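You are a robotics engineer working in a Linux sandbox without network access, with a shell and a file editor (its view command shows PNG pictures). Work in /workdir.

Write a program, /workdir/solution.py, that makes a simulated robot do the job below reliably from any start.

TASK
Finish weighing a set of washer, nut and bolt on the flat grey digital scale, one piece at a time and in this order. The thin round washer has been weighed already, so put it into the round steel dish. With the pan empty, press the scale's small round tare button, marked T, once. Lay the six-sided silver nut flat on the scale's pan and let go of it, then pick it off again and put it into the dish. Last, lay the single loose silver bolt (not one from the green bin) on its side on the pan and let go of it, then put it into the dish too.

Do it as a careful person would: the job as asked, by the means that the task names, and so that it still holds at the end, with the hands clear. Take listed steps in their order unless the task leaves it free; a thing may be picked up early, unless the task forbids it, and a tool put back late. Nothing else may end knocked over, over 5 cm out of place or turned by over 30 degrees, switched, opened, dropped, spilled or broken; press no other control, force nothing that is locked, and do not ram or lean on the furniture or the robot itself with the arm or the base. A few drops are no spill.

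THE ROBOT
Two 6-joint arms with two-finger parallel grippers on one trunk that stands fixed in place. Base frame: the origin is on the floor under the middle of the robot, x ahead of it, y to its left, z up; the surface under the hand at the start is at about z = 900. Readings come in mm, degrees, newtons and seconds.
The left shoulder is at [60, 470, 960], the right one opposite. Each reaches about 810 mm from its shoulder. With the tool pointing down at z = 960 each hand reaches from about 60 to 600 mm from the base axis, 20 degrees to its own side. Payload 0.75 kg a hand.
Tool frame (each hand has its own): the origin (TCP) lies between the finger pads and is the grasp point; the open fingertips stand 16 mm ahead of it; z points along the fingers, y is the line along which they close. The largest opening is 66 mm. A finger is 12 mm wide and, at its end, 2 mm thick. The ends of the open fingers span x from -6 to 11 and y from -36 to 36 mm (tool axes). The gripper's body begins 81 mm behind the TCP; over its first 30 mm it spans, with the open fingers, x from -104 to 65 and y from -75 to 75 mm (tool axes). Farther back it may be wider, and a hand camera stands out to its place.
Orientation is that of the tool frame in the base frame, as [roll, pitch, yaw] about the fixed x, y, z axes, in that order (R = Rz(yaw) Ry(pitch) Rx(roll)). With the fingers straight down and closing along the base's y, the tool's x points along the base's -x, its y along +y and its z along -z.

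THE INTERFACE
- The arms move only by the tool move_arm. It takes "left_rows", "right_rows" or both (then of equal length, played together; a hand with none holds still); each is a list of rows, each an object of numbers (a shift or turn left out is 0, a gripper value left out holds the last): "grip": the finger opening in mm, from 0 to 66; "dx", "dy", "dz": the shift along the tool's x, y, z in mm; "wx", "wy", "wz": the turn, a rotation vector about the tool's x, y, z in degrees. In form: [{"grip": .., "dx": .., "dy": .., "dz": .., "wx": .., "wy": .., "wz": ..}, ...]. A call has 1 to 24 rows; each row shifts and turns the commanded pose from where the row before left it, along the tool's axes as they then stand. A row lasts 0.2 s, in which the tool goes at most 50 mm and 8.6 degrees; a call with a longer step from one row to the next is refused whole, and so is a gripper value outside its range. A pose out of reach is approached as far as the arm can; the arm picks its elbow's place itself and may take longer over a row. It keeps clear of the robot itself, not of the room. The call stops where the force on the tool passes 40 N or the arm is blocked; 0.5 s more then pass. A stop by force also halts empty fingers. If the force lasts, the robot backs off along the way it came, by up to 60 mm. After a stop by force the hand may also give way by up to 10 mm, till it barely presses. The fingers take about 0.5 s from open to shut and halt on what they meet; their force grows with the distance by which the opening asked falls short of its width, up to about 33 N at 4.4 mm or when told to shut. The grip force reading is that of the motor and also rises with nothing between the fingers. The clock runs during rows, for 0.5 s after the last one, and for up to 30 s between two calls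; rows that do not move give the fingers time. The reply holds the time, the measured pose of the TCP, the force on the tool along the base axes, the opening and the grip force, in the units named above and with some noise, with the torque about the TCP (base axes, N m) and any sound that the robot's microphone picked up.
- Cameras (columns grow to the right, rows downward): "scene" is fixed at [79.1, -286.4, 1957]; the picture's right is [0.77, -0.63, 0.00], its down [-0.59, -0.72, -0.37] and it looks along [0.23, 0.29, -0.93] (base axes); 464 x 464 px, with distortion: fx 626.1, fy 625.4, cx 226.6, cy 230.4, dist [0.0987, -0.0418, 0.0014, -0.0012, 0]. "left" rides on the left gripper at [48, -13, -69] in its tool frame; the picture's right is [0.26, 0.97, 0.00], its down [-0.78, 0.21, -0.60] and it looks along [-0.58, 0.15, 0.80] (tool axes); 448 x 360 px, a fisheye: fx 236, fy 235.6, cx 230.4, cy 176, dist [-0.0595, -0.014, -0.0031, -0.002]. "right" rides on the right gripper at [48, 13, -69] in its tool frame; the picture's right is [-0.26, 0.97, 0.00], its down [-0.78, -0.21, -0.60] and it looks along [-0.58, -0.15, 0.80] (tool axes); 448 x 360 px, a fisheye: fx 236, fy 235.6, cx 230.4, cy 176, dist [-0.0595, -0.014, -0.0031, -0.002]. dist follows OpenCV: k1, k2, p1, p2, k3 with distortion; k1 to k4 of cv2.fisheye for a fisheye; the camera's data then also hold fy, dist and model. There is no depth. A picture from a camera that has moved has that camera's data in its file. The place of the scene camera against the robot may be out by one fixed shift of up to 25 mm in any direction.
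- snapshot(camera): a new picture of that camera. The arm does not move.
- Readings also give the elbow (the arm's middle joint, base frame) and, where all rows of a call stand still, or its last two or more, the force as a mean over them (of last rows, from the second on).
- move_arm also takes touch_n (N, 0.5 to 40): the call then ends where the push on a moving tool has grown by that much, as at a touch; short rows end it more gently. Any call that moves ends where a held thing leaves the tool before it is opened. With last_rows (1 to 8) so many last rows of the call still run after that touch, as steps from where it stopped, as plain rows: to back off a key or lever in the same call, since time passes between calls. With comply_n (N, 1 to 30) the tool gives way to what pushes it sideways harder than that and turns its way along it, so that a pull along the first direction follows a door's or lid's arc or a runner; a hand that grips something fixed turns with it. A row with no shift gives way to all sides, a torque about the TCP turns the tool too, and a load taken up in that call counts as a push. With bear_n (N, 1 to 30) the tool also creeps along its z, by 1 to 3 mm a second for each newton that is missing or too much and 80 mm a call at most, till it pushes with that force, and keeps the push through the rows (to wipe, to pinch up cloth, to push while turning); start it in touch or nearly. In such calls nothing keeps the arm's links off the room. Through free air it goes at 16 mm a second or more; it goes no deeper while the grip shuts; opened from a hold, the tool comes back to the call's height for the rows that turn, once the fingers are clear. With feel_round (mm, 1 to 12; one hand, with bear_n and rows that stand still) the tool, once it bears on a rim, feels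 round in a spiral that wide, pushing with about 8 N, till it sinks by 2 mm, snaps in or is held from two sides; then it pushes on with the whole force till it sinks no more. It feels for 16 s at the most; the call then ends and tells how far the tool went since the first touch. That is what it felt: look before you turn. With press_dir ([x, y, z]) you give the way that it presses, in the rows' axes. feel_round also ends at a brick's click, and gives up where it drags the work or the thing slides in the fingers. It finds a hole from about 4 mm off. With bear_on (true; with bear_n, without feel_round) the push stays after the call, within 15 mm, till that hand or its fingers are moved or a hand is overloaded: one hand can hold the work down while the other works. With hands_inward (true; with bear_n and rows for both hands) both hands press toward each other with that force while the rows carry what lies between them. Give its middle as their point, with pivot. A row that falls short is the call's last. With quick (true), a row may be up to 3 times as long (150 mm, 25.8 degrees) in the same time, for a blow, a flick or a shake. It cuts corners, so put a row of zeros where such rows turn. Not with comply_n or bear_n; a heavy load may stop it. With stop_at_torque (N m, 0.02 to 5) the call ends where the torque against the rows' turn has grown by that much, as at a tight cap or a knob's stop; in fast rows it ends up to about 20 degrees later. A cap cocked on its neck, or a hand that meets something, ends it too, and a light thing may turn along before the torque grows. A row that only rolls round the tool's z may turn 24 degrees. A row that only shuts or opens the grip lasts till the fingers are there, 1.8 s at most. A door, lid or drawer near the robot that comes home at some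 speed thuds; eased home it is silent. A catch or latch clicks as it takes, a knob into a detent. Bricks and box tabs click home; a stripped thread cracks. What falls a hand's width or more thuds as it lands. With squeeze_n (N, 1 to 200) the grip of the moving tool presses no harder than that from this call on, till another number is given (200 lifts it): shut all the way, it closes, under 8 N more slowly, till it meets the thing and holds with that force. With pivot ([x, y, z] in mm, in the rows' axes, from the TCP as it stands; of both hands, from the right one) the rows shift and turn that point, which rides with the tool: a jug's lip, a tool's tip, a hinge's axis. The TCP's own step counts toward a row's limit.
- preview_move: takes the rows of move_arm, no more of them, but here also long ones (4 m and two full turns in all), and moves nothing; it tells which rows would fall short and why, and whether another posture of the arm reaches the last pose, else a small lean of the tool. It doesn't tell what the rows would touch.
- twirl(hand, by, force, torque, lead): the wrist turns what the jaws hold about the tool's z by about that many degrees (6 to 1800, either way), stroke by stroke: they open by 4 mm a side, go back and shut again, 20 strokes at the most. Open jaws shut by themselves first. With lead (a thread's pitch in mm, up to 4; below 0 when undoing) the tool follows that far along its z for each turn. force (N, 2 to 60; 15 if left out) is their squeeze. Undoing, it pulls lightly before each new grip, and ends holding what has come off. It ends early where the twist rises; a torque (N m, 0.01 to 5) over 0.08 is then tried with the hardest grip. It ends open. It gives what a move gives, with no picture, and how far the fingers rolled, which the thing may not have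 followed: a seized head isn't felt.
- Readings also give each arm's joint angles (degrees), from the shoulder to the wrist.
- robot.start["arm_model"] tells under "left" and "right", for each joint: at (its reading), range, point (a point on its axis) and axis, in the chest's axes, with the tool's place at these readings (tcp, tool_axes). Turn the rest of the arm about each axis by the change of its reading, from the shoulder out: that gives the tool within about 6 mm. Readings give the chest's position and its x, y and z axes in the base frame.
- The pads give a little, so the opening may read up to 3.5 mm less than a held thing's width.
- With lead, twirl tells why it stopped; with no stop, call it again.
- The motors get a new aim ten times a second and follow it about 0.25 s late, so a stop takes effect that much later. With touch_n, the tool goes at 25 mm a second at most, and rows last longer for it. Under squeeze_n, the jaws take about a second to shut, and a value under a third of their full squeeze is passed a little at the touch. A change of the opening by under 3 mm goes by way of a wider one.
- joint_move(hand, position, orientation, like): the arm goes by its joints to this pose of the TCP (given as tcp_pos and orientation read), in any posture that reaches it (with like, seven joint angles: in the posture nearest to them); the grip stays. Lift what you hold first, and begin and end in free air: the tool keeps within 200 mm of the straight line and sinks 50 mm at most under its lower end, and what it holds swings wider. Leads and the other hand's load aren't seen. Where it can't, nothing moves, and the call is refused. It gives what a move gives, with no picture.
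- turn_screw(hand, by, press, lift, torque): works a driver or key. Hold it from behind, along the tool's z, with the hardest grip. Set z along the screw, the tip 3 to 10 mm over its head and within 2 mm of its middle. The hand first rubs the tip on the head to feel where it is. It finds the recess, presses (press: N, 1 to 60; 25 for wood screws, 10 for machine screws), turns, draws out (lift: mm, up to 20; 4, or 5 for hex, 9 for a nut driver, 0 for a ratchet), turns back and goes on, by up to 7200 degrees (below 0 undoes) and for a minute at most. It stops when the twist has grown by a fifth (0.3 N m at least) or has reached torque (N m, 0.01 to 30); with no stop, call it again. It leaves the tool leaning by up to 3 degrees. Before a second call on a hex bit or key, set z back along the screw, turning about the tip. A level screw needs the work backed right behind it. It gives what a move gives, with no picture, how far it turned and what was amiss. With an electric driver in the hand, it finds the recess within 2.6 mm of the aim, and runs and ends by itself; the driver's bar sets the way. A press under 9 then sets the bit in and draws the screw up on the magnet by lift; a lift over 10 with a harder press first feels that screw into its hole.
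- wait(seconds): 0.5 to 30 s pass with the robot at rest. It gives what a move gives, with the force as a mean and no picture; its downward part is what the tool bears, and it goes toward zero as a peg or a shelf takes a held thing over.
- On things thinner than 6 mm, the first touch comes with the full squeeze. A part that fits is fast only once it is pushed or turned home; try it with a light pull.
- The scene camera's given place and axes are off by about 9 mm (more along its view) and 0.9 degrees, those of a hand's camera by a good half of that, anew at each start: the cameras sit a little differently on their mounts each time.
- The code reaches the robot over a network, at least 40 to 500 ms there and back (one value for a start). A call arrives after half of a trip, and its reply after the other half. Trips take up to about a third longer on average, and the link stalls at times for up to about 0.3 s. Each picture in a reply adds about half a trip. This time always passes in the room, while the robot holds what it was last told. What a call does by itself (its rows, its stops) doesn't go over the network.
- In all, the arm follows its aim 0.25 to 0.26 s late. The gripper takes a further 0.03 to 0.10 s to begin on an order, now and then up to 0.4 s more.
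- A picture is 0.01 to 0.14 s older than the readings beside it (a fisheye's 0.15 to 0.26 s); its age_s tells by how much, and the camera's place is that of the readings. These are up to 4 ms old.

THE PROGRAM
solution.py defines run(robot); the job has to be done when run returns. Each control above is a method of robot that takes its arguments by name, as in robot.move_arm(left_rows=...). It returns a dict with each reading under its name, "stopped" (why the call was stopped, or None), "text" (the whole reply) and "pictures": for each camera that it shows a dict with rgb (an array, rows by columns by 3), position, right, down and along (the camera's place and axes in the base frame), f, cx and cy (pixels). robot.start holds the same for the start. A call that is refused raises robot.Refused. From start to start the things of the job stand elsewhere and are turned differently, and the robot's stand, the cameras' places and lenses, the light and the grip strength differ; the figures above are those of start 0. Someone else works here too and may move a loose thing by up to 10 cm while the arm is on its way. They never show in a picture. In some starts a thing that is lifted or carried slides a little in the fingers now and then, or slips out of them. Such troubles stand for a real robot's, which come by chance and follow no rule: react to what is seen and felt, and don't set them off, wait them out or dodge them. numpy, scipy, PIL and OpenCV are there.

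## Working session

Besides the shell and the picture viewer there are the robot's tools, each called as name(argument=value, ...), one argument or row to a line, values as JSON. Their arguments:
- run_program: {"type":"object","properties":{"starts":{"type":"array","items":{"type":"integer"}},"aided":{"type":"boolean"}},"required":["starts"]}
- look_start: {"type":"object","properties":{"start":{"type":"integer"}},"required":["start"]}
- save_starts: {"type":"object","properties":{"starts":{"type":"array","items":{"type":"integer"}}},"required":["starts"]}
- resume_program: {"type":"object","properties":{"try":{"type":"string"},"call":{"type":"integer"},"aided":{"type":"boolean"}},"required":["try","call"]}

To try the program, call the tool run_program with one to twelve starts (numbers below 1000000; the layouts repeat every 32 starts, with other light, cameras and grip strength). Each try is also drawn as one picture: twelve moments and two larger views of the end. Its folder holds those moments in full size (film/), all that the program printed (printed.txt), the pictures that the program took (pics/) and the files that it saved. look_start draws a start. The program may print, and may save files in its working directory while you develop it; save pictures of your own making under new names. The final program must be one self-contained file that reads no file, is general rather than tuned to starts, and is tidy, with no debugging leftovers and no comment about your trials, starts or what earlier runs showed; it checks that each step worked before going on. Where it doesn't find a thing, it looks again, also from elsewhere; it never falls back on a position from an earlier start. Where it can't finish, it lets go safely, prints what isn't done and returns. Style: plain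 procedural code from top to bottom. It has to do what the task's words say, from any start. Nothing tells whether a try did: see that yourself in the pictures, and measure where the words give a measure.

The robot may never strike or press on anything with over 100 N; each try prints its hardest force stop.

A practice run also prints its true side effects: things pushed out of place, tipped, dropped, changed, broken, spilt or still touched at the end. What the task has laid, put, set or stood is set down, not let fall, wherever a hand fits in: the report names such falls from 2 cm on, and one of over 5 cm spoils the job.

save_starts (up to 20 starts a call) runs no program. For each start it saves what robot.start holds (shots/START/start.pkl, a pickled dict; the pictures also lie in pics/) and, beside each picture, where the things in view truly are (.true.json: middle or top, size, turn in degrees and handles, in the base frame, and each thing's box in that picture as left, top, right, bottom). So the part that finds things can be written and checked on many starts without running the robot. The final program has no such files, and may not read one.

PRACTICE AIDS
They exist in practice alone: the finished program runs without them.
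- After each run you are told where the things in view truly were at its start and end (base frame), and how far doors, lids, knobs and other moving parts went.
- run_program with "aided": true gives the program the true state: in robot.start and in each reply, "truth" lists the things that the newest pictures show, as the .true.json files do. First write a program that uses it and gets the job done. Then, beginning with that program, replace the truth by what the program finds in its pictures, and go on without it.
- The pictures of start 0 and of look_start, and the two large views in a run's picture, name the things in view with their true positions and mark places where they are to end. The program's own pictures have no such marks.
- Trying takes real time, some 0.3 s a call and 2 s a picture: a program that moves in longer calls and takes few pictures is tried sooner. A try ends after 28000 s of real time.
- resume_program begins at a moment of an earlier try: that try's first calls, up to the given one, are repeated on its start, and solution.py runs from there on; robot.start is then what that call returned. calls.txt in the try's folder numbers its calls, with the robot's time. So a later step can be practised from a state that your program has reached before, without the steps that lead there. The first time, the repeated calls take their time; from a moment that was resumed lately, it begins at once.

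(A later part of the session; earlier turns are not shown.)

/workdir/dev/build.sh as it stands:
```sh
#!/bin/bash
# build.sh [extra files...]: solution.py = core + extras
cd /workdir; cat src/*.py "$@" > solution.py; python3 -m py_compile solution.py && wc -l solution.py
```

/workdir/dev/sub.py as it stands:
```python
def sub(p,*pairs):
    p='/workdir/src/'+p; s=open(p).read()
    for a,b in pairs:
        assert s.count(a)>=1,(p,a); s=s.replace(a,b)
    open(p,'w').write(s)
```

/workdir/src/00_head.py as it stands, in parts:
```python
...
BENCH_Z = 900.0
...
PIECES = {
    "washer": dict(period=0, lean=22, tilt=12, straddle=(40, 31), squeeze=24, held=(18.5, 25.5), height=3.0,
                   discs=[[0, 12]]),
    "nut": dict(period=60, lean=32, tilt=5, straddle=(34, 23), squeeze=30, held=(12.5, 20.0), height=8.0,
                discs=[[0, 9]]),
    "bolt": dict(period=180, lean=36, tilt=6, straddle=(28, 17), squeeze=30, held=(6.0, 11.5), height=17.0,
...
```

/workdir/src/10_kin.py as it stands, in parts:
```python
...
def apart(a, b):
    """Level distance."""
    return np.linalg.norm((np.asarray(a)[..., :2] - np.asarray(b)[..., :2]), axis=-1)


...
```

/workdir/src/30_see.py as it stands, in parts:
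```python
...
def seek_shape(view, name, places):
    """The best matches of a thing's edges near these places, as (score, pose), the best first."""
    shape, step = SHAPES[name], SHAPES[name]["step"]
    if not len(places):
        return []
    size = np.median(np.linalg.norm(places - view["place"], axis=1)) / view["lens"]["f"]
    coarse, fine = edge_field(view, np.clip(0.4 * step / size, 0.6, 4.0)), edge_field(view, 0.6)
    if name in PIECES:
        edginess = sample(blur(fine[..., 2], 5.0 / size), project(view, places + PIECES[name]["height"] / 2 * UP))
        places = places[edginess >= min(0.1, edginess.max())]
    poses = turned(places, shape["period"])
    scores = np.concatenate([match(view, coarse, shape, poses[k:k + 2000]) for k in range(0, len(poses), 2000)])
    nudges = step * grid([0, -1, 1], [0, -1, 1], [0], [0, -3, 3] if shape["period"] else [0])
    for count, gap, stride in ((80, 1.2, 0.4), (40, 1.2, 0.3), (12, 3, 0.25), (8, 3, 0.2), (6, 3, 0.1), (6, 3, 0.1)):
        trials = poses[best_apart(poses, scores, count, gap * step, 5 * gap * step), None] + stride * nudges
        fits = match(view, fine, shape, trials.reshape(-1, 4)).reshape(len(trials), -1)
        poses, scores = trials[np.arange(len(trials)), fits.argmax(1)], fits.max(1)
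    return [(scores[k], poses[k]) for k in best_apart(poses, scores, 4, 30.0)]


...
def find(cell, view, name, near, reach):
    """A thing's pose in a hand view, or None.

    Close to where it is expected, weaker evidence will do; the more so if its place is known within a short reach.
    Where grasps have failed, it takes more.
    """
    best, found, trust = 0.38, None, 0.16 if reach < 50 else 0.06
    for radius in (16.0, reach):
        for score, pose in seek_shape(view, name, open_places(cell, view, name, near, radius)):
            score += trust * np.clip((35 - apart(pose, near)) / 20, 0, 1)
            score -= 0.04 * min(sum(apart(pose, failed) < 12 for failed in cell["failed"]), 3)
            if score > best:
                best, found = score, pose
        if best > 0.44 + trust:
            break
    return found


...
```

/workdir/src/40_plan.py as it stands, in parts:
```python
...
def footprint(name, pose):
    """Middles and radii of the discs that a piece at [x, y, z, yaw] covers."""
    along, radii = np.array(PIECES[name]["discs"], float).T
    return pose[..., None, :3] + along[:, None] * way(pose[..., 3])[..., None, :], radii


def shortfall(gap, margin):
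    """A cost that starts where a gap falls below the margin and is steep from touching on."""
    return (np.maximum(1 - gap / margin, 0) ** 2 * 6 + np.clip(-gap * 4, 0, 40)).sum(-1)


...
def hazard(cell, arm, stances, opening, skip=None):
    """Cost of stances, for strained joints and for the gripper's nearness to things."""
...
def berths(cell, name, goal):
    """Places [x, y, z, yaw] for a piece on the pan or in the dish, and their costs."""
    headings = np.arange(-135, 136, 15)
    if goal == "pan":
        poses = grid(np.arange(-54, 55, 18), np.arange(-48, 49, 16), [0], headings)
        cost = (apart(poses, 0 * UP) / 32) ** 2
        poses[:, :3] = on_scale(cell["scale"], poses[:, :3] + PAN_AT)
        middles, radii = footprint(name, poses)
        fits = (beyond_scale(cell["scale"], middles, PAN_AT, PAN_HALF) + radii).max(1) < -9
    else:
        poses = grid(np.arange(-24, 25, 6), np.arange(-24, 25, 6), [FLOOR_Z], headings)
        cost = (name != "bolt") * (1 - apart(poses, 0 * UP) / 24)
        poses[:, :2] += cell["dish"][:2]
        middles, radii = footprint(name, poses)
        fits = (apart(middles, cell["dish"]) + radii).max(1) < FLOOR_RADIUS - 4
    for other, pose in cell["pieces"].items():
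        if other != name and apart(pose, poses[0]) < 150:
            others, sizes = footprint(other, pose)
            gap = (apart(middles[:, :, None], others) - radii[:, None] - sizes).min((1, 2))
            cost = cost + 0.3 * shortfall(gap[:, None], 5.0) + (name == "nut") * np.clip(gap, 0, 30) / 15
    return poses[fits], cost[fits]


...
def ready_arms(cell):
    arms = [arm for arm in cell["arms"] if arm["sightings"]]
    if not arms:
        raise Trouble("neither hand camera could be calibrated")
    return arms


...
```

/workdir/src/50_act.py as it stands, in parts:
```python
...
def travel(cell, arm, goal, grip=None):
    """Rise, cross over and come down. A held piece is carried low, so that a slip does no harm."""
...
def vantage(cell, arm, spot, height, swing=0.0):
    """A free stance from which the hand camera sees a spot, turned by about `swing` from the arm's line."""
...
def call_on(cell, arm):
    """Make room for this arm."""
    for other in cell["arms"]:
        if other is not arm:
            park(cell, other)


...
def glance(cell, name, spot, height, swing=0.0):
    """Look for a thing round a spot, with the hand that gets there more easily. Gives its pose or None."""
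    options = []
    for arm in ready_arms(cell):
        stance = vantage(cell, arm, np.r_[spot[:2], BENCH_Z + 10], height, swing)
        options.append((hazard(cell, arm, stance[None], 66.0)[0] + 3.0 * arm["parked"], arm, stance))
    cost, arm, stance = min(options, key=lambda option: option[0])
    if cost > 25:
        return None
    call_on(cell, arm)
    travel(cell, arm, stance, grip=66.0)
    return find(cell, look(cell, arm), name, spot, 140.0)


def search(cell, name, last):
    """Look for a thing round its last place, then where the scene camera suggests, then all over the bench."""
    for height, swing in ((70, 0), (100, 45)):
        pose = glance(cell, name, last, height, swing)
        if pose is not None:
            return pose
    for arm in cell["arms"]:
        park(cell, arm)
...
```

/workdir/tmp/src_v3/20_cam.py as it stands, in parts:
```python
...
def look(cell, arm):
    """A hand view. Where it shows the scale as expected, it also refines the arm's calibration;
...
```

```bash
cd /workdir; cp -r src tmp/src_v4; cat dev/sub.py; cd dev; python3 - <<'EOF'
from sub import sub
sub('40_plan.py',
('''def shortfall(gap, margin):''','''def gaps(cell, name, poses):
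    """For each of the other pieces, how far it lies from a piece at these poses."""
    middles, radii = footprint(name, poses)
    others = [footprint(other, pose) for other, pose in cell["pieces"].items() if other != name]
    return [(apart(middles[..., None, :], spots) - radii[:, None] - sizes).min((-2, -1)) for spots, sizes in others]


def shortfall(gap, margin):'''),
('''    for other, pose in cell["pieces"].items():
        if other != name and apart(pose, poses[0]) < 150:
            others, sizes = footprint(other, pose)
            gap = (apart(middles[:, :, None], others) - radii[:, None] - sizes).min((1, 2))
            cost = cost + 0.3 * shortfall(gap[:, None], 5.0) + (name == "nut") * np.clip(gap, 0, 30) / 15
''','''    for gap in gaps(cell, name, poses):
        cost = cost + 0.3 * shortfall(gap[:, None], 5.0) + (name == "nut") * np.clip(gap, 0, 30) / 15
'''))
sub('30_see.py',
('''    Where grasps have failed, it takes more.
''','''    Where grasps have failed, or where other pieces could be mistaken for a part of it, it takes more.
'''),
('''            if score > best:
''','''            if name in PIECES:
                score -= 0.06 * sum(gap < -3 for gap in gaps(cell, name, pose))
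            if score > best:
'''))
sub('50_act.py',
('''    """Look for a thing round a spot, with the hand that gets there more easily. Gives its pose or None."""
    options = []
    for arm in ready_arms(cell):
        stance = vantage(cell, arm, np.r_[spot[:2], BENCH_Z + 10], height, swing)
        options.append((hazard(cell, arm, stance[None], 66.0)[0] + 3.0 * arm["parked"], arm, stance))
    cost, arm, stance = min(options, key=lambda option: option[0])
    if cost > 25:
        return None
    call_on(cell, arm)
    travel(cell, arm, stance, grip=66.0)
    return find(cell, look(cell, arm), name, spot, 140.0)
''','''    """Look for a thing round a spot, with the hand that gets there more easily. Gives its pose or None.

    What shows up well away from the spot has to stand a closer look.
    """
    for _ in range(3):
        options = []
        for arm in ready_arms(cell):
            stance = vantage(cell, arm, np.r_[spot[:2], BENCH_Z + 10], height, swing)
            options.append((hazard(cell, arm, stance[None], 66.0)[0] + 3.0 * arm["parked"], arm, stance))
        cost, arm, stance = min(options, key=lambda option: option[0])
        if cost > 25:
            break
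        call_on(cell, arm)
        travel(cell, arm, stance, grip=66.0)
        pose = find(cell, look(cell, arm), name, spot, 140.0)
        if pose is None or apart(pose, spot) < 50:
            return pose
        spot, height = pose, 65
    return None
'''))
EOF
grep -h "SLIP" ../runs/0*/notes.txt | awk '{print $3,$4,$5,$6}' | sort | uniq -c; grep -l "SLIP" ../runs/0*/notes.txt; ls ../runs/*/notes.txt | wc -l
```

```text
def sub(p,*pairs):
    p='/workdir/src/'+p; s=open(p).read()
    for a,b in pairs:
        assert s.count(a)>=1,(p,a); s=s.replace(a,b)
    open(p,'w').write(s)
      3 approach_dish the bolt slipped
      6 approach_dish the washer slipped
      2 approach_pan the bolt slipped
      1 lay_down the washer slipped
      3 pick_up bolt the bolt
      1 pick_up washer the washer
../runs/011_start2/notes.txt
../runs/012_start77/notes.txt
../runs/013_start75/notes.txt
../runs/014_start106/notes.txt
../runs/014_start99/notes.txt
../runs/017_start106/notes.txt
../runs/017_start97/notes.txt
../runs/018_start97/notes.txt
../runs/019_start163/notes.txt
../runs/019_start164/notes.txt
../runs/019_start168/notes.txt
../runs/024_start147/notes.txt
56
```

```bash
cd /workdir; dev/build.sh dev/wrap.py
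```

```text
1557 solution.py
```

run_program(
  starts=[147,224,226,228,229,231,233,235,237,240,242,244],
)

```text
start 147: the program ran to its end; ended at 298 s after 141 calls; force stops 0; side effects: none; picture: runs/025_start147/film.png
truly, at the start (base frame, mm): washer middle [571.0, 59.0, 919.0], turned 70.0 degrees; steel parts dish middle [425.0, 100.0, 915.0], turned 0.0 degrees; digital scale tare button middle [525.0, 186.0, 919.0], slid to -0.0 (shut 0.0, open 2.0); nut middle [437.0, -134.0, 904.0], turned 146.0 degrees; digital scale pan top [580.0, 82.0, 918.0], turned -180.0 degrees; bolt middle [515.0, 252.0, 909.0], turned -53.0 degrees; beige nutrunner bit middle [631.0, -69.0, 1003.0], turned to 0.0 degrees (shut 0.0, open 360.0); digital scale middle [580.0, 100.0, 909.0], turned -180.0 degrees
truly, at the end (base frame, mm): washer middle [444.0, 80.0, 905.0], turned 58.0 degrees; steel parts dish middle [425.0, 100.0, 915.0], turned 0.0 degrees; digital scale tare button middle [525.0, 186.0, 919.0], slid to -0.0 (shut 0.0, open 2.0); nut middle [420.0, 88.0, 908.0], turned -92.0 degrees; digital scale pan top [580.0, 82.0, 918.0], turned 180.0 degrees; bolt middle [431.0, 119.0, 913.0], turned -32.0 degrees; rubber stamp middle [660.0, -690.0, 939.0], turned 0.0 degrees; link arm middle [717.0, -580.0, 907.0], turned 0.0 degrees; link arm middle [717.0, -525.0, 907.0], turned 0.0 degrees; link arm middle [717.0, -470.0, 907.0], turned 0.0 degrees; latch plate middle [676.0, -350.0, 906.0], turned 0.0 degrees
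truly, parts that move: digital scale tare button slides from 0 (shut) to 2 (open) mm: -0 at the start, -0 to 2 on the way, -0 at the end; beige nutrunner bit turns from 0 (shut) to 360 (open) degrees: 0 at the start, 0 to 0 on the way, 0 at the end; silver link arm bush slides from 0 (shut) to 10 (open) mm: 0 at the start, 0 to 0 on the way, 0 at the end; blue link arm bush slides from 0 (shut) to 10 (open) mm: 0 at the start, 0 to 0 on the way, 0 at the end; black link arm bush slides from 0 (shut) to 10 (open) mm: 0 at the start, 0 to 0 on the way, 0 at the end; work bench fixture clamp turns from 0 (shut) to 95 (open) degrees: 31 at the start, 31 to 31 on the way, 31 at the end; work bench fixture swing stop turns from -90 (shut) to 0 (open) degrees: -90 at the start, -90 to -90 on the way, -90 at the end; latch plate left screw turns from 0 (shut) to 1080 (open) degrees: 0 at the start, 0 to 0 on the way, 0 at the end
 116.7 find nut #48 in home_in nut NONE [[0.28], [0.28, 0.1]]
 121.7 search nut [440.7, -117.0, 900.0, 33.4]
 146.9 STOPPED 61 stopped in row 14 (right hand): the held thing left the tool; the commanded pose is now the measured one
 148.4 SLIP approach_pan the nut slipped from the fingers
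 154.4 find nut #66 in move_piece nut pan d 71.0 [[0.0], [0.61, 0.11]]
Done: the washer, the nut and the bolt lie in the dish.

start 224: the program ran to its end; ended at 280 s after 125 calls; force stops 0; side effects: none; picture: runs/025_start224/film.png
truly, at the start (base frame, mm): washer middle [471.0, -65.0, 919.0], turned -98.0 degrees; steel parts dish middle [302.0, -46.0, 915.0], turned -177.0 degrees; digital scale tare button middle [425.0, 86.0, 919.0], slid to -0.0 (shut 0.0, open 2.0); nut middle [426.0, -162.0, 904.0], turned 138.0 degrees; digital scale pan top [480.0, -18.0, 918.0], turned 180.0 degrees; bolt middle [279.0, 162.0, 909.0], turned 65.0 degrees; digital scale middle [480.0, 0.0, 909.0], turned 180.0 degrees; rubber stamp middle [560.0, -790.0, 939.0], turned 0.0 degrees; link arm middle [617.0, -680.0, 907.0], turned 0.0 degrees; link arm middle [617.0, -625.0, 907.0], turned 0.0 degrees; beige nutrunner bit middle [531.0, -169.0, 1003.0], turned to 0.0 degrees (shut 0.0, open 360.0); ink pad middle [580.0, -910.0, 908.0], turned 0.0 degrees; work bench fixture clamp middle [637.0, 3.0, 1013.0], turned to 31.0 degrees (shut 0.0, open 95.0); silver link arm bush middle [660.0, -680.0, 920.0], slid to 0.0 (shut 0.0, open 10.0); link arm middle [617.0, -570.0, 907.0], turned 0.0 degrees; blue link arm bush middle [660.0, -625.0, 920.0], slid to 0.0 (shut 0.0, open 10.0)
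truly, at the end (base frame, mm): washer middle [319.0, -31.0, 905.0], turned -68.0 degrees; steel parts dish middle [302.0, -46.0, 915.0], turned -177.0 degrees; digital scale tare button middle [425.0, 86.0, 919.0], slid to -0.0 (shut 0.0, open 2.0); nut middle [313.0, -58.0, 908.0], turned 180.0 degrees; digital scale pan top [480.0, -18.0, 918.0], turned -180.0 degrees; bolt middle [287.0, -48.0, 913.0], turned 104.0 degrees; latch plate middle [576.0, -450.0, 906.0], turned 0.0 degrees; link arm middle [617.0, -570.0, 907.0], turned 0.0 degrees; link arm middle [617.0, -625.0, 907.0], turned 0.0 degrees; link arm middle [617.0, -680.0, 907.0], turned 0.0 degrees; rubber stamp middle [560.0, -790.0, 939.0], turned 0.0 degrees; black link arm bush middle [660.0, -570.0, 920.0], slid to 0.0 (shut 0.0, open 10.0); blue link arm bush middle [660.0, -625.0, 920.0], slid to 0.0 (shut 0.0, open 10.0); silver link arm bush middle [660.0, -680.0, 920.0], slid to 0.0 (shut 0.0, open 10.0); latch plate right screw middle [585.0, -320.0, 915.0], turned to 0.0 degrees (shut 0.0, open 1080.0); microfibre cloth middle [676.0, 461.0, 903.0]
truly, parts that move: digital scale tare button slides from 0 (shut) to 2 (open) mm: -0 at the start, -0 to 2 on the way, -0 at the end; beige nutrunner bit turns from 0 (shut) to 360 (open) degrees: 0 at the start, 0 to 0 on the way, 0 at the end; work bench fixture clamp turns from 0 (shut) to 95 (open) degrees: 31 at the start, 31 to 31 on the way, 31 at the end; silver link arm bush slides from 0 (shut) to 10 (open) mm: 0 at the start, 0 to 0 on the way, 0 at the end; blue link arm bush slides from 0 (shut) to 10 (open) mm: 0 at the start, 0 to 0 on the way, 0 at the end; black link arm bush slides from 0 (shut) to 10 (open) mm: 0 at the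 start, 0 to 0 on the way, 0 at the end; latch plate right screw turns from 0 (shut) to 1080 (open) degrees: 0 at the start, 0 to 0 on the way, 0 at the end; work bench fixture swing stop turns from -90 (shut) to 0 (open) degrees: -90 at the start, -90 to -90 on the way, -90 at the end
 120.4 find nut #49 in home_in nut NONE [[-0.01], [0.34, 0.15]]
 124.4 find nut #51 in search nut d 52.4 [[0.05], [0.69, 0.15]]
 128.6 search nut [374.7, -180.8, 900.0, 24.8]
Done: the washer, the nut and the bolt lie in the dish.

start 226: the program ran to its end; ended at 348 s after 136 calls; force stops 0; side effects: none; picture: runs/025_start226/film.png
truly, at the start (base frame, mm): washer middle [463.0, 36.0, 919.0], turned -26.0 degrees; steel parts dish middle [304.0, 49.0, 915.0], turned 171.0 degrees; digital scale tare button middle [425.0, 86.0, 919.0], slid to -0.0 (shut 0.0, open 2.0); nut middle [286.0, -140.0, 904.0], turned 32.0 degrees; digital scale pan top [480.0, -18.0, 918.0], turned 180.0 degrees; bolt middle [445.0, 227.0, 909.0], turned -98.0 degrees; beige nutrunner bit middle [531.0, -169.0, 1003.0], turned to 0.0 degrees (shut 0.0, open 360.0); digital scale middle [480.0, 0.0, 909.0], turned 180.0 degrees; work bench fixture clamp middle [637.0, 3.0, 1013.0], turned to 31.0 degrees (shut 0.0, open 95.0); latch plate left screw middle [585.0, -280.0, 915.0], turned to 0.0 degrees (shut 0.0, open 1080.0); latch plate middle [571.0, -300.0, 906.0], turned 0.0 degrees; latch plate right screw middle [585.0, -320.0, 915.0], turned to 0.0 degrees (shut 0.0, open 1080.0)
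truly, at the end (base frame, mm): washer middle [309.0, 26.0, 905.0], turned -69.0 degrees; steel parts dish middle [304.0, 49.0, 915.0], turned 171.0 degrees; digital scale tare button middle [425.0, 86.0, 919.0], slid to -0.0 (shut 0.0, open 2.0); nut middle [313.0, 47.0, 908.0], turned 80.0 degrees; digital scale pan top [480.0, -19.0, 918.0], turned 180.0 degrees; bolt middle [326.0, 45.0, 910.0], turned -99.0 degrees; latch plate middle [576.0, -450.0, 906.0], turned 0.0 degrees; link arm middle [617.0, -570.0, 907.0], turned 0.0 degrees; link arm middle [617.0, -625.0, 907.0], turned 0.0 degrees; link arm middle [617.0, -680.0, 907.0], turned 0.0 degrees; rubber stamp middle [560.0, -790.0, 939.0], turned 0.0 degrees; black link arm bush middle [660.0, -570.0, 920.0], slid to 0.0 (shut 0.0, open 10.0); blue link arm bush middle [660.0, -625.0, 920.0], slid to 0.0 (shut 0.0, open 10.0); silver link arm bush middle [660.0, -680.0, 920.0], slid to 0.0 (shut 0.0, open 10.0); latch plate right screw middle [585.0, -320.0, 915.0], turned to 0.0 degrees (shut 0.0, open 1080.0); microfibre cloth middle [676.0, 461.0, 903.0]
truly, parts that move: digital scale tare button slides from 0 (shut) to 2 (open) mm: -0 at the start, -0 to 2 on the way, -0 at the end; beige nutrunner bit turns from 0 (shut) to 360 (open) degrees: 0 at the start, 0 to 0 on the way, 0 at the end; work bench fixture clamp turns from 0 (shut) to 95 (open) degrees: 31 at the start, 31 to 31 on the way, 31 at the end; latch plate left screw turns from 0 (shut) to 1080 (open) degrees: 0 at the start, 0 to 0 on the way, 0 at the end; latch plate right screw turns from 0 (shut) to 1080 (open) degrees: 0 at the start, 0 to 0 on the way, 0 at the end; tester on key slides from 0 (shut) to 2 (open) mm: -0 at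 the start, -0 to -0 on the way, -0 at the end; tester zero key slides from 0 (shut) to 2 (open) mm: -0 at the start, -0 to -0 on the way, -0 at the end; silver link arm bush slides from 0 (shut) to 10 (open) mm: 0 at the start, 0 to 0 on the way, 0 at the end
 248.5 STOPPED 94 stopped in row 13 (left hand): the held thing left the tool; the commanded pose is now the measured one
 250.4 SLIP approach_pan the bolt slipped from the fingers
 257.3 find bolt #99 in move_piece bolt pan d 32.6 [[0.08], [0.42]]
 327.8 STOPPED 128 stopped in row 21 (left hand): the held thing left the tool; the commanded pose is now the measured one
 329.8 SLIP approach_dish the bolt slipped from the fingers
Done: the washer, the nut and the bolt lie in the dish.

start 228: the program ran to its end; ended at 243 s after 117 calls; force stops 0; side effects: none; picture: runs/025_start228/film.png
truly, at the start (base frame, mm): washer middle [455.0, -78.0, 919.0], turned -146.0 degrees; steel parts dish middle [318.0, -52.0, 915.0], turned -2.0 degrees; digital scale tare button middle [425.0, 36.0, 919.0], slid to -0.0 (shut 0.0, open 2.0); nut middle [292.0, -218.0, 904.0], turned -110.0 degrees; digital scale pan top [480.0, -68.0, 918.0], turned 180.0 degrees; bolt middle [336.0, 74.0, 909.0], turned -92.0 degrees; beige nutrunner bit middle [531.0, -219.0, 1003.0], turned to 0.0 degrees (shut 0.0, open 360.0); digital scale middle [480.0, -50.0, 909.0], turned 180.0 degrees; work bench fixture clamp middle [637.0, -47.0, 1013.0], turned to 31.0 degrees (shut 0.0, open 95.0); latch plate left screw middle [585.0, -330.0, 915.0], turned to 0.0 degrees (shut 0.0, open 1080.0); latch plate middle [571.0, -350.0, 906.0], turned 0.0 degrees; latch plate right screw middle [585.0, -370.0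, 915.0], turned to 0.0 degrees (shut 0.0, open 1080.0)
truly, at the end (base frame, mm): washer middle [305.0, -75.0, 905.0], turned -134.0 degrees; steel parts dish middle [318.0, -52.0, 915.0], turned -2.0 degrees; digital scale tare button middle [425.0, 36.0, 919.0], slid to -0.0 (shut 0.0, open 2.0); nut middle [331.0, -71.0, 908.0], turned -121.0 degrees; digital scale pan top [480.0, -68.0, 918.0], turned 180.0 degrees; bolt middle [306.0, -45.0, 913.0], turned -137.0 degrees; latch plate middle [576.0, -500.0, 906.0], turned 0.0 degrees; link arm middle [617.0, -620.0, 907.0], turned 0.0 degrees; link arm middle [617.0, -675.0, 907.0], turned 0.0 degrees; link arm middle [617.0, -730.0, 907.0], turned 0.0 degrees; black link arm bush middle [660.0, -620.0, 920.0], slid to 0.0 (shut 0.0, open 10.0); rubber stamp middle [560.0, -840.0, 939.0], turned 0.0 degrees; blue link arm bush middle [660.0, -675.0, 920.0], slid to 0.0 (shut 0.0, open 10.0); latch plate right screw middle [585.0, -370.0, 915.0], turned to 0.0 degrees (shut 0.0, open 1080.0); silver link arm bush middle [660.0, -730.0, 920.0], slid to 0.0 (shut 0.0, open 10.0); latch plate middle [571.0, -350.0, 906.0], turned 0.0 degrees
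truly, parts that move: digital scale tare button slides from 0 (shut) to 2 (open) mm: -0 at the start, -0 to 2 on the way, -0 at the end; beige nutrunner bit turns from 0 (shut) to 360 (open) degrees: 0 at the start, 0 to 0 on the way, 0 at the end; work bench fixture clamp turns from 0 (shut) to 95 (open) degrees: 31 at the start, 31 to 31 on the way, 31 at the end; latch plate left screw turns from 0 (shut) to 1080 (open) degrees: 0 at the start, 0 to 0 on the way, 0 at the end; latch plate right screw turns from 0 (shut) to 1080 (open) degrees: 0 at the start, 0 to 0 on the way, 0 at the end; tester zero key slides from 0 (shut) to 2 (open) mm: -0 at the start, -0 to -0 on the way, -0 at the end; silver link arm bush slides from 0 (shut) to 10 (open) mm: 0 at the start, 0 to 0 on the way, 0 at the end; work bench fixture swing stop turns from -90 (shut) to 0 (open) degrees: -90 at the start, -90 to -90 on the way, -90 at the end
Done: the washer, the nut and the bolt lie in the dish.

start 229: the program ran to its end; ended at 277 s after 120 calls; force stops 0; side effects: none; picture: runs/025_start229/film.png
truly, at the start (base frame, mm): washer middle [442.0, -164.0, 919.0], turned 21.0 degrees; steel parts dish middle [323.0, -44.0, 915.0], turned -91.0 degrees; digital scale tare button middle [425.0, -14.0, 919.0], slid to -0.0 (shut 0.0, open 2.0); nut middle [340.0, -192.0, 904.0], turned 30.0 degrees; digital scale pan top [480.0, -118.0, 918.0], turned 180.0 degrees; bolt middle [389.0, 154.0, 909.0], turned 114.0 degrees; beige nutrunner bit middle [531.0, -269.0, 1003.0], turned to 0.0 degrees (shut 0.0, open 360.0); digital scale middle [480.0, -100.0, 909.0], turned 180.0 degrees; work bench fixture clamp middle [637.0, -97.0, 1013.0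], turned to 31.0 degrees (shut 0.0, open 95.0); latch plate left screw middle [585.0, -380.0, 915.0], turned to 0.0 degrees (shut 0.0, open 1080.0); latch plate middle [571.0, -400.0, 906.0], turned 0.0 degrees
truly, at the end (base frame, mm): washer middle [311.0, -69.0, 905.0], turned 45.0 degrees; steel parts dish middle [323.0, -44.0, 915.0], turned -91.0 degrees; digital scale tare button middle [425.0, -14.0, 919.0], slid to -0.0 (shut 0.0, open 2.0); nut middle [333.0, -64.0, 908.0], turned 61.0 degrees; digital scale pan top [480.0, -118.0, 918.0], turned -180.0 degrees; bolt middle [308.0, -38.0, 912.0], turned 49.0 degrees; latch plate middle [576.0, -550.0, 906.0], turned 0.0 degrees; link arm middle [617.0, -670.0, 907.0], turned 0.0 degrees; latch plate right screw middle [585.0, -420.0, 915.0], turned to 0.0 degrees (shut 0.0, open 1080.0); latch plate middle [571.0, -400.0, 906.0], turned 0.0 degrees; link arm middle [617.0, -725.0, 907.0], turned 0.0 degrees; black link arm bush middle [660.0, -670.0, 920.0], slid to 0.0 (shut 0.0, open 10.0); latch plate left screw middle [585.0, -380.0, 915.0], turned to 0.0 degrees (shut 0.0, open 1080.0); blue link arm bush middle [660.0, -725.0, 920.0], slid to 0.0 (shut 0.0, open 10.0); link arm middle [617.0, -780.0, 907.0], turned 0.0 degrees; beige nutrunner bit middle [531.0, -269.0, 1003.0], turned to 0.0 degrees (shut 0.0, open 360.0)
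truly, parts that move: digital scale tare button slides from 0 (shut) to 2 (open) mm: -0 at the start, -0 to 2 on the way, -0 at the end; beige nutrunner bit turns from 0 (shut) to 360 (open) degrees: 0 at the start, 0 to 0 on the way, 0 at the end; work bench fixture clamp turns from 0 (shut) to 95 (open) degrees: 31 at the start, 31 to 31 on the way, 31 at the end; latch plate left screw turns from 0 (shut) to 1080 (open) degrees: 0 at the start, 0 to 0 on the way, 0 at the end; tester on key slides from 0 (shut) to 2 (open) mm: -0 at the start, -0 to -0 on the way, -0 at the end; tester zero key slides from 0 (shut) to 2 (open) mm: -0 at the start, -0 to -0 on the way, -0 at the end; latch plate right screw turns from 0 (shut) to 1080 (open) degrees: 0 at the start, 0 to 0 on the way, 0 at the end; latch plate left screw turns from 0 (shut) to 1080 (open) degrees: 0 at the start, 0 to 0 on the way, 0 at the end
Done: the washer, the nut and the bolt lie in the dish.

start 231: the program ran to its end; ended at 256 s after 122 calls; force stops 0; side effects: none; picture: runs/025_start231/film.png
truly, at the start (base frame, mm): washer middle [562.0, -14.0, 919.0], turned 66.0 degrees; steel parts dish middle [375.0, -50.0, 915.0], turned 0.0 degrees; digital scale tare button middle [475.0, 36.0, 919.0], slid to -0.0 (shut 0.0, open 2.0); nut middle [368.0, -224.0, 904.0], turned 95.0 degrees; digital scale pan top [530.0, -68.0, 918.0], turned -180.0 degrees; bolt middle [423.0, 184.0, 909.0], turned 71.0 degrees; beige nutrunner bit middle [581.0, -219.0, 1003.0], turned to 0.0 degrees (shut 0.0, open 360.0); digital scale middle [530.0, -50.0, 909.0], turned -180.0 degrees; work bench fixture clamp middle [687.0, -47.0, 1013.0], turned to 31.0 degrees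 (shut 0.0, open 95.0); latch plate middle [621.0, -350.0, 906.0], turned 0.0 degrees
truly, at the end (base frame, mm): washer middle [393.0, -30.0, 905.0], turned 60.0 degrees; steel parts dish middle [375.0, -50.0, 915.0], turned 0.0 degrees; digital scale tare button middle [475.0, 36.0, 919.0], slid to -0.0 (shut 0.0, open 2.0); nut middle [392.0, -58.0, 908.0], turned 120.0 degrees; digital scale pan top [530.0, -68.0, 918.0], turned -180.0 degrees; bolt middle [370.0, -52.0, 913.0], turned 104.0 degrees; latch plate middle [626.0, -500.0, 906.0], turned 0.0 degrees; latch plate right screw middle [640.0, -520.0, 915.0], turned to 0.0 degrees (shut 0.0, open 1080.0); latch plate middle [621.0, -350.0, 906.0], turned 0.0 degrees; link arm middle [667.0, -620.0, 907.0], turned 0.0 degrees; link arm middle [667.0, -675.0, 907.0], turned 0.0 degrees; beige nutrunner bit middle [581.0, -219.0, 1003.0], turned to 0.0 degrees (shut 0.0, open 360.0); black link arm bush middle [710.0, -620.0, 920.0], slid to 0.0 (shut 0.0, open 10.0); link arm middle [667.0, -730.0, 907.0], turned 0.0 degrees; blue link arm bush middle [710.0, -675.0, 920.0], slid to 0.0 (shut 0.0, open 10.0); rubber stamp middle [610.0, -840.0, 939.0], turned 0.0 degrees
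truly, parts that move: digital scale tare button slides from 0 (shut) to 2 (open) mm: -0 at the start, -0 to 2 on the way, -0 at the end; beige nutrunner bit turns from 0 (shut) to 360 (open) degrees: 0 at the start, 0 to 0 on the way, 0 at the end; work bench fixture clamp turns from 0 (shut) to 95 (open) degrees: 31 at the start, 31 to 31 on the way, 31 at the end; silver link arm bush slides from 0 (shut) to 10 (open) mm: 0 at the start, 0 to 0 on the way, 0 at the end; work bench fixture swing stop turns from -90 (shut) to 0 (open) degrees: -90 at the start, -90 to -90 on the way, -90 at the end; latch plate left screw turns from 0 (shut) to 1080 (open) degrees: 0 at the start, 0 to 0 on the way, 0 at the end; latch plate right screw turns from 0 (shut) to 1080 (open) degrees: 0 at the start, 0 to 0 on the way, 0 at the end; latch plate right washer slides from 0 (shut) to 4 (open) mm: 0 at the start, 0 to 0 on the way, 0 at the end
Done: the washer, the nut and the bolt lie in the dish.

start 233: the program ran to its end; ended at 229 s after 112 calls; force stops 0; side effects: none; picture: runs/025_start233/film.png
truly, at the start (base frame, mm): washer middle [524.0, -92.0, 919.0], turned 58.0 degrees; steel parts dish middle [325.0, -100.0, 915.0], turned 0.0 degrees; digital scale tare button middle [425.0, -14.0, 919.0], slid to -0.0 (shut 0.0, open 2.0); nut middle [306.0, -188.0, 904.0], turned 115.0 degrees; digital scale pan top [480.0, -118.0, 918.0], turned -180.0 degrees; bolt middle [455.0, 101.0, 909.0], turned 63.0 degrees; beige nutrunner bit middle [531.0, -269.0, 1003.0], turned to 0.0 degrees (shut 0.0, open 360.0); digital scale middle [480.0, -100.0, 909.0], turned -180.0 degrees; work bench fixture clamp middle [637.0, -97.0,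 1013.0], turned to 31.0 degrees (shut 0.0, open 95.0); latch plate left screw middle [585.0, -380.0, 915.0], turned to 0.0 degrees (shut 0.0, open 1080.0); latch plate middle [571.0, -400.0, 906.0], turned 0.0 degrees; latch plate right screw middle [585.0, -420.0, 915.0], turned to 0.0 degrees (shut 0.0, open 1080.0)
truly, at the end (base frame, mm): washer middle [342.0, -81.0, 905.0], turned 89.0 degrees; steel parts dish middle [325.0, -100.0, 915.0], turned 0.0 degrees; digital scale tare button middle [425.0, -14.0, 919.0], slid to -0.0 (shut 0.0, open 2.0); nut middle [343.0, -105.0, 908.0], turned 135.0 degrees; digital scale pan top [480.0, -118.0, 918.0], turned -180.0 degrees; bolt middle [315.0, -101.0, 913.0], turned 88.0 degrees; latch plate middle [576.0, -550.0, 906.0], turned 0.0 degrees; latch plate right screw middle [590.0, -570.0, 915.0], turned to 0.0 degrees (shut 0.0, open 1080.0); latch plate left screw middle [590.0, -530.0, 915.0], turned to 0.0 degrees (shut 0.0, open 1080.0); link arm middle [617.0, -670.0, 907.0], turned 0.0 degrees; latch plate right screw middle [585.0, -420.0, 915.0], turned to 0.0 degrees (shut 0.0, open 1080.0); latch plate middle [571.0, -400.0, 906.0], turned 0.0 degrees; link arm middle [617.0, -725.0, 907.0], turned 0.0 degrees; latch plate left screw middle [585.0, -380.0, 915.0], turned to 0.0 degrees (shut 0.0, open 1080.0); black link arm bush middle [660.0, -670.0, 920.0], slid to 0.0 (shut 0.0, open 10.0); blue link arm bush middle [660.0, -725.0, 920.0], slid to 0.0 (shut 0.0, open 10.0)
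truly, parts that move: digital scale tare button slides from 0 (shut) to 2 (open) mm: -0 at the start, -0 to 2 on the way, -0 at the end; beige nutrunner bit turns from 0 (shut) to 360 (open) degrees: 0 at the start, 0 to 0 on the way, 0 at the end; work bench fixture clamp turns from 0 (shut) to 95 (open) degrees: 31 at the start, 31 to 31 on the way, 31 at the end; latch plate left screw turns from 0 (shut) to 1080 (open) degrees: 0 at the start, 0 to 0 on the way, 0 at the end; latch plate right screw turns from 0 (shut) to 1080 (open) degrees: 0 at the start, 0 to 0 on the way, 0 at the end; latch plate right screw turns from 0 (shut) to 1080 (open) degrees: 0 at the start, 0 to 0 on the way, 0 at the end; latch plate left screw turns from 0 (shut) to 1080 (open) degrees: 0 at the start, 0 to 0 on the way, 0 at the end; latch plate right screw turns from 0 (shut) to 1080 (open) degrees: 0 at the start, 0 to 0 on the way, 0 at the end
Done: the washer, the nut and the bolt lie in the dish.

start 235: the program ran to its end; ended at 293 s after 121 calls; force stops 0; side effects: none; picture: runs/025_start235/film.png
truly, at the start (base frame, mm): washer middle [425.0, -19.0, 919.0], turned 60.0 degrees; steel parts dish middle [296.0, -75.0, 915.0], turned 93.0 degrees; digital scale tare button middle [425.0, 36.0, 919.0], slid to -0.0 (shut 0.0, open 2.0); nut middle [291.0, -268.0, 904.0], turned -141.0 degrees; digital scale pan top [480.0, -68.0, 918.0], turned 180.0 degrees; bolt middle [361.0, 130.0, 909.0], turned 59.0 degrees; beige nutrunner bit middle [531.0, -219.0, 1003.0], turned to 0.0 degrees (shut 0.0, open 360.0); digital scale middle [480.0, -50.0, 909.0], turned 180.0 degrees; work bench fixture clamp middle [637.0, -47.0, 1013.0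], turned to 31.0 degrees (shut 0.0, open 95.0); latch plate middle [571.0, -350.0, 906.0], turned 0.0 degrees
truly, at the end (base frame, mm): washer middle [285.0, -98.0, 905.0], turned 75.0 degrees; steel parts dish middle [296.0, -75.0, 915.0], turned 93.0 degrees; digital scale tare button middle [425.0, 36.0, 919.0], slid to -0.0 (shut 0.0, open 2.0); nut middle [276.0, -77.0, 908.0], turned -120.0 degrees; digital scale pan top [480.0, -68.0, 918.0], turned -180.0 degrees; bolt middle [309.0, -79.0, 913.0], turned 89.0 degrees; latch plate middle [576.0, -500.0, 906.0], turned 0.0 degrees; latch plate right screw middle [590.0, -520.0, 915.0], turned to 0.0 degrees (shut 0.0, open 1080.0); link arm middle [617.0, -620.0, 907.0], turned 0.0 degrees; latch plate middle [571.0, -350.0, 906.0], turned 0.0 degrees; link arm middle [617.0, -675.0, 907.0], turned 0.0 degrees; black link arm bush middle [660.0, -620.0, 920.0], slid to 0.0 (shut 0.0, open 10.0); link arm middle [617.0, -730.0, 907.0], turned 0.0 degrees; blue link arm bush middle [660.0, -675.0, 920.0], slid to 0.0 (shut 0.0, open 10.0); latch plate middle [696.0, -505.0, 906.0], turned 0.0 degrees; rubber stamp middle [560.0, -840.0, 939.0], turned 0.0 degrees
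truly, parts that move: digital scale tare button slides from 0 (shut) to 2 (open) mm: -0 at the start, -0 to 2 on the way, -0 at the end; beige nutrunner bit turns from 0 (shut) to 360 (open) degrees: 0 at the start, 0 to 0 on the way, 0 at the end; work bench fixture clamp turns from 0 (shut) to 95 (open) degrees: 31 at the start, 31 to 31 on the way, 31 at the end; silver link arm bush slides from 0 (shut) to 10 (open) mm: 0 at the start, 0 to 0 on the way, 0 at the end; work bench fixture swing stop turns from -90 (shut) to 0 (open) degrees: -90 at the start, -90 to -90 on the way, -90 at the end; latch plate left screw turns from 0 (shut) to 1080 (open) degrees: 0 at the start, 0 to 0 on the way, 0 at the end; latch plate left washer slides from 0 (shut) to 4 (open) mm: 0 at the start, 0 to 0 on the way, 0 at the end; latch plate right screw turns from 0 (shut) to 1080 (open) degrees: 0 at the start, 0 to 0 on the way, 0 at the end
Done: the washer, the nut and the bolt lie in the dish.

start 237: the program ran to its end; ended at 301 s after 143 calls; force stops 0; side effects: none; picture: runs/025_start237/film.png
truly, at the start (base frame, mm): washer middle [515.0, -127.0, 919.0], turned -15.0 degrees; steel parts dish middle [361.0, 5.0, 915.0], turned -12.0 degrees; digital scale tare button middle [475.0, 36.0, 919.0], slid to -0.0 (shut 0.0, open 2.0); nut middle [385.0, -226.0, 904.0], turned 79.0 degrees; digital scale pan top [530.0, -68.0, 918.0], turned 180.0 degrees; bolt middle [355.0, 148.0, 909.0], turned 24.0 degrees; digital scale middle [530.0, -50.0, 909.0], turned 180.0 degrees; rubber stamp middle [610.0, -840.0, 939.0], turned 0.0 degrees; link arm middle [667.0, -730.0, 907.0], turned 0.0 degrees; link arm middle [667.0, -675.0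, 907.0], turned 0.0 degrees; link arm middle [667.0, -620.0, 907.0], turned 0.0 degrees; ink pad middle [630.0, -960.0, 908.0], turned 0.0 degrees
truly, at the end (base frame, mm): washer middle [377.0, 23.0, 905.0], turned 16.0 degrees; steel parts dish middle [361.0, 5.0, 915.0], turned -12.0 degrees; digital scale tare button middle [475.0, 36.0, 919.0], slid to -0.0 (shut 0.0, open 2.0); nut middle [348.0, 14.0, 908.0], turned 106.0 degrees; digital scale pan top [530.0, -68.0, 918.0], turned -180.0 degrees; bolt middle [354.0, -8.0, 913.0], turned -31.0 degrees; latch plate middle [626.0, -500.0, 906.0], turned 0.0 degrees; link arm middle [667.0, -620.0, 907.0], turned 0.0 degrees; link arm middle [667.0, -675.0, 907.0], turned 0.0 degrees; latch plate right screw middle [635.0, -370.0, 915.0], turned to 0.0 degrees (shut 0.0, open 1080.0); latch plate middle [621.0, -350.0, 906.0], turned 0.0 degrees; black link arm bush middle [710.0, -620.0, 920.0], slid to 0.0 (shut 0.0, open 10.0); link arm middle [667.0, -730.0, 907.0], turned 0.0 degrees; rubber stamp middle [610.0, -840.0, 939.0], turned 0.0 degrees; latch plate left screw middle [635.0, -330.0, 915.0], turned to 0.0 degrees (shut 0.0, open 1080.0); blue link arm bush middle [710.0, -675.0, 920.0], slid to 0.0 (shut 0.0, open 10.0)
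truly, parts that move: digital scale tare button slides from 0 (shut) to 2 (open) mm: -0 at the start, -0 to 2 on the way, -0 at the end; latch plate right screw turns from 0 (shut) to 1080 (open) degrees: 0 at the start, 0 to 0 on the way, 0 at the end; black link arm bush slides from 0 (shut) to 10 (open) mm: 0 at the start, 0 to 0 on the way, 0 at the end; latch plate left screw turns from 0 (shut) to 1080 (open) degrees: 0 at the start, 0 to 0 on the way, 0 at the end; blue link arm bush slides from 0 (shut) to 10 (open) mm: 0 at the start, 0 to 0 on the way, 0 at the end; work bench fixture clamp turns from 0 (shut) to 95 (open) degrees: 31 at the start, 31 to 31 on the way, 31 at the end; beige nutrunner bit turns from 0 (shut) to 360 (open) degrees: 0 at the start, 0 to 0 on the way, 0 at the end; work bench fixture swing stop turns from -90 (shut) to 0 (open) degrees: -90 at the start, -90 to -90 on the way, -90 at the end
  69.1 find washer #25 in home_in washer d 23.9 [[0.01], [0.71, 0.18]]
  90.0 find dish #36 in approach_dish d 24.3 [[0.2], [0.59]]
 137.0 find nut #58 in home_in nut d 25.7 [[0.1], [0.49, 0.14]]
Done: the washer, the nut and the bolt lie in the dish.

start 240: the program ran to its end; ended at 334 s after 132 calls; force stops 0; side effects: none; picture: runs/025_start240/film.png
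truly, at the start (base frame, mm): washer middle [423.0, -3.0, 919.0], turned -16.0 degrees; steel parts dish middle [318.0, -39.0, 915.0], turned -180.0 degrees; digital scale tare button middle [425.0, 86.0, 919.0], slid to -0.0 (shut 0.0, open 2.0); nut middle [311.0, -136.0, 904.0], turned 57.0 degrees; digital scale pan top [480.0, -18.0, 918.0], turned 180.0 degrees; bolt middle [337.0, 119.0, 909.0], turned -27.0 degrees; beige nutrunner bit middle [531.0, -169.0, 1003.0], turned to 0.0 degrees (shut 0.0, open 360.0); digital scale middle [480.0, 0.0, 909.0], turned 180.0 degrees; work bench fixture clamp middle [637.0, 3.0, 1013.0], turned to 31.0 degrees (shut 0.0, open 95.0); latch plate middle [571.0, -300.0, 906.0], turned 0.0 degrees
truly, at the end (base frame, mm): washer middle [305.0, -61.0, 905.0], turned -15.0 degrees; steel parts dish middle [318.0, -39.0, 915.0], turned -180.0 degrees; digital scale tare button middle [425.0, 86.0, 919.0], slid to -0.0 (shut 0.0, open 2.0); nut middle [329.0, -56.0, 908.0], turned 60.0 degrees; digital scale pan top [480.0, -18.0, 918.0], turned -180.0 degrees; bolt middle [324.0, -19.0, 910.0], turned -26.0 degrees; latch plate middle [576.0, -450.0, 906.0], turned 0.0 degrees; link arm middle [617.0, -570.0, 907.0], turned 0.0 degrees; link arm middle [617.0, -625.0, 907.0], turned 0.0 degrees; link arm middle [617.0, -680.0, 907.0], turned 0.0 degrees; rubber stamp middle [560.0, -790.0, 939.0], turned 0.0 degrees; black link arm bush middle [660.0, -570.0, 920.0], slid to 0.0 (shut 0.0, open 10.0); blue link arm bush middle [660.0, -625.0, 920.0], slid to 0.0 (shut 0.0, open 10.0); latch plate right screw middle [585.0, -320.0, 915.0], turned to 0.0 degrees (shut 0.0, open 1080.0); silver link arm bush middle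 [660.0, -680.0, 920.0], slid to 0.0 (shut 0.0, open 10.0); latch plate middle [571.0, -300.0, 906.0], turned 0.0 degrees
truly, parts that move: digital scale tare button slides from 0 (shut) to 2 (open) mm: -0 at the start, -0 to 2 on the way, -0 at the end; beige nutrunner bit turns from 0 (shut) to 360 (open) degrees: 0 at the start, 0 to 0 on the way, 0 at the end; work bench fixture clamp turns from 0 (shut) to 95 (open) degrees: 31 at the start, 31 to 31 on the way, 31 at the end; work bench fixture swing stop turns from -90 (shut) to 0 (open) degrees: -90 at the start, -90 to -90 on the way, -90 at the end; inspection lamp switch turns from 0 (shut) to 90 (open) degrees: -0 at the start, -0 to -0 on the way, -0 at the end; latch plate left screw turns from 0 (shut) to 1080 (open) degrees: 0 at the start, 0 to 0 on the way, 0 at the end; latch plate left washer slides from 0 (shut) to 4 (open) mm: 0 at the start, 0 to 0 on the way, 0 at the end; latch plate right screw turns from 0 (shut) to 1080 (open) degrees: 0 at the start, 0 to 0 on the way, 0 at the end
 244.0 STOPPED 90 stopped in row 10 (left hand): the held thing left the tool; the commanded pose is now the measured one
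 245.9 SLIP approach_pan the bolt slipped from the fingers
Done: the washer, the nut and the bolt lie in the dish.

start 242: the program ran to its end; ended at 313 s after 143 calls; force stops 0; side effects: none; picture: runs/025_start242/film.png
truly, at the start (base frame, mm): washer middle [484.0, -36.0, 919.0], turned 90.0 degrees; steel parts dish middle [310.0, 32.0, 915.0], turned -5.0 degrees; digital scale tare button middle [425.0, 86.0, 919.0], slid to -0.0 (shut 0.0, open 2.0); nut middle [288.0, -220.0, 904.0], turned -67.0 degrees; digital scale pan top [480.0, -18.0, 918.0], turned 180.0 degrees; bolt middle [361.0, 182.0, 909.0], turned 167.0 degrees; beige nutrunner bit middle [531.0, -169.0, 1003.0], turned to 0.0 degrees (shut 0.0, open 360.0); digital scale middle [480.0, 0.0, 909.0], turned 180.0 degrees; work bench fixture clamp middle [637.0, 3.0, 1013.0], turned to 31.0 degrees (shut 0.0, open 95.0); latch plate middle [571.0, -300.0, 906.0], turned 0.0 degrees
truly, at the end (base frame, mm): washer middle [298.0, 58.0, 905.0], turned 105.0 degrees; steel parts dish middle [310.0, 32.0, 915.0], turned -5.0 degrees; digital scale tare button middle [425.0, 86.0, 919.0], slid to -0.0 (shut 0.0, open 2.0); nut middle [321.0, 54.0, 908.0], turned -60.0 degrees; digital scale pan top [480.0, -18.0, 918.0], turned -180.0 degrees; bolt middle [301.0, 23.0, 913.0], turned 133.0 degrees; latch plate middle [576.0, -450.0, 906.0], turned 0.0 degrees; link arm middle [617.0, -570.0, 907.0], turned 0.0 degrees; link arm middle [617.0, -625.0, 907.0], turned 0.0 degrees; link arm middle [617.0, -680.0, 907.0], turned 0.0 degrees; rubber stamp middle [560.0, -790.0, 939.0], turned 0.0 degrees; black link arm bush middle [660.0, -570.0, 920.0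], slid to 0.0 (shut 0.0, open 10.0); blue link arm bush middle [660.0, -625.0, 920.0], slid to 0.0 (shut 0.0, open 10.0); silver link arm bush middle [660.0, -680.0, 920.0], slid to 0.0 (shut 0.0, open 10.0); microfibre cloth middle [676.0, 461.0, 903.0]; latch plate right screw middle [585.0, -320.0, 915.0], turned to 0.0 degrees (shut 0.0, open 1080.0)
truly, parts that move: digital scale tare button slides from 0 (shut) to 2 (open) mm: -0 at the start, -0 to 2 on the way, -0 at the end; beige nutrunner bit turns from 0 (shut) to 360 (open) degrees: 0 at the start, 0 to 0 on the way, 0 at the end; work bench fixture clamp turns from 0 (shut) to 95 (open) degrees: 31 at the start, 31 to 31 on the way, 31 at the end; tester on key slides from 0 (shut) to 2 (open) mm: -0 at the start, -0 to -0 on the way, -0 at the end; tester zero key slides from 0 (shut) to 2 (open) mm: -0 at the start, -0 to -0 on the way, -0 at the end; work bench fixture swing stop turns from -90 (shut) to 0 (open) degrees: -90 at the start, -90 to -90 on the way, -90 at the end; latch plate left screw turns from 0 (shut) to 1080 (open) degrees: 0 at the start, 0 to 0 on the way, 0 at the end; latch plate left washer slides from 0 (shut) to 4 (open) mm: 0 at the start, 0 to 0 on the way, 0 at the end
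  73.2 STOPPED 28 stopped in row 12 (right hand): the held thing left the tool; the commanded pose is now the measured one
  74.8 SLIP approach_dish the washer slipped from the fingers
  79.2 find washer #33 in move_piece washer dish d 57.3 [[0.07], [0.64, 0.1]]
 147.6 find nut #64 in home_in nut NONE [[0.08], [0.15, 0.08]]
 153.8 find nut #66 in home_in nut NONE [[0.03], [0.25, 0.1]]
 159.4 find nut #68 in search nut d 85.6 [[0.02], [0.6, 0.1]]
 163.0 search nut [304.5, -292.6, 900.0, -7.1]
Done: the washer, the nut and the bolt lie in the dish.

start 244: the program ran to its end; ended at 317 s after 134 calls; force stops 0; side effects: none; picture: runs/025_start244/film.png
truly, at the start (base frame, mm): washer middle [456.0, -4.0, 919.0], turned -83.0 degrees; steel parts dish middle [325.0, 0.0, 915.0], turned 0.0 degrees; digital scale tare button middle [425.0, 86.0, 919.0], slid to -0.0 (shut 0.0, open 2.0); nut middle [371.0, -136.0, 904.0], turned 48.0 degrees; digital scale pan top [480.0, -18.0, 918.0], turned -180.0 degrees; bolt middle [304.0, 195.0, 909.0], turned -11.0 degrees; beige nutrunner bit middle [531.0, -169.0, 1003.0], turned to 0.0 degrees (shut 0.0, open 360.0); digital scale middle [480.0, 0.0, 909.0], turned -180.0 degrees; work bench fixture clamp middle [637.0, 3.0, 1013.0], turned to 31.0 degrees (shut 0.0, open 95.0); latch plate left screw middle [585.0, -280.0, 915.0], turned to 0.0 degrees (shut 0.0, open 1080.0); latch plate middle [571.0, -300.0, 906.0], turned 0.0 degrees; latch plate right screw middle [585.0, -320.0, 915.0], turned to 0.0 degrees (shut 0.0, open 1080.0)
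truly, at the end (base frame, mm): washer middle [333.0, 24.0, 905.0], turned -61.0 degrees; steel parts dish middle [325.0, 0.0, 915.0], turned 0.0 degrees; digital scale tare button middle [425.0, 86.0, 919.0], slid to -0.0 (shut 0.0, open 2.0); nut middle [343.0, -2.0, 908.0], turned 75.0 degrees; digital scale pan top [480.0, -18.0, 918.0], turned -180.0 degrees; bolt middle [311.0, 0.0, 911.0], turned -64.0 degrees; latch plate middle [576.0, -450.0, 906.0], turned 0.0 degrees; latch plate left screw middle [590.0, -430.0, 915.0], turned to 0.0 degrees (shut 0.0, open 1080.0); link arm middle [617.0, -570.0, 907.0], turned 0.0 degrees; link arm middle [617.0, -625.0, 907.0], turned 0.0 degrees; link arm middle [617.0, -680.0, 907.0], turned 0.0 degrees; black link arm bush middle [660.0, -570.0, 920.0], slid to 0.0 (shut 0.0, open 10.0); blue link arm bush middle [660.0, -625.0, 920.0], slid to 0.0 (shut 0.0, open 10.0); rubber stamp middle [560.0, -790.0, 939.0], turned 0.0 degrees; silver link arm bush middle [660.0, -680.0, 920.0], slid to 0.0 (shut 0.0, open 10.0); latch plate right screw middle [585.0, -320.0, 915.0], turned to 0.0 degrees (shut 0.0, open 1080.0)
truly, parts that move: digital scale tare button slides from 0 (shut) to 2 (open) mm: -0 at the start, -0 to 2 on the way, -0 at the end; beige nutrunner bit turns from 0 (shut) to 360 (open) degrees: 0 at the start, 0 to 0 on the way, 0 at the end; work bench fixture clamp turns from 0 (shut) to 95 (open) degrees: 31 at the start, 31 to 31 on the way, 31 at the end; latch plate left screw turns from 0 (shut) to 1080 (open) degrees: 0 at the start, 0 to 0 on the way, 0 at the end; latch plate right screw turns from 0 (shut) to 1080 (open) degrees: 0 at the start, 0 to 0 on the way, 0 at the end; tester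 on key slides from 0 (shut) to 2 (open) mm: -0 at the start, -0 to -0 on the way, -0 at the end; tester zero key slides from 0 (shut) to 2 (open) mm: -0 at the start, -0 to -0 on the way, -0 at the end; blue link arm bush slides from 0 (shut) to 10 (open) mm: 0 at the start, 0 to 0 on the way, 0 at the end
 131.8 find nut #50 in home_in nut d 54.0 [[0.0], [0.38, 0.11]]
 229.1 STOPPED 93 stopped in row 7 (left hand): the held thing left the tool; the commanded pose is now the measured one
 230.8 SLIP pick_up bolt the bolt slipped from the fingers
 237.3 find bolt #98 in move_piece bolt pan d 26.5 [[0.26], [0.74]]
Done: the washer, the nut and the bolt lie in the dish.
```

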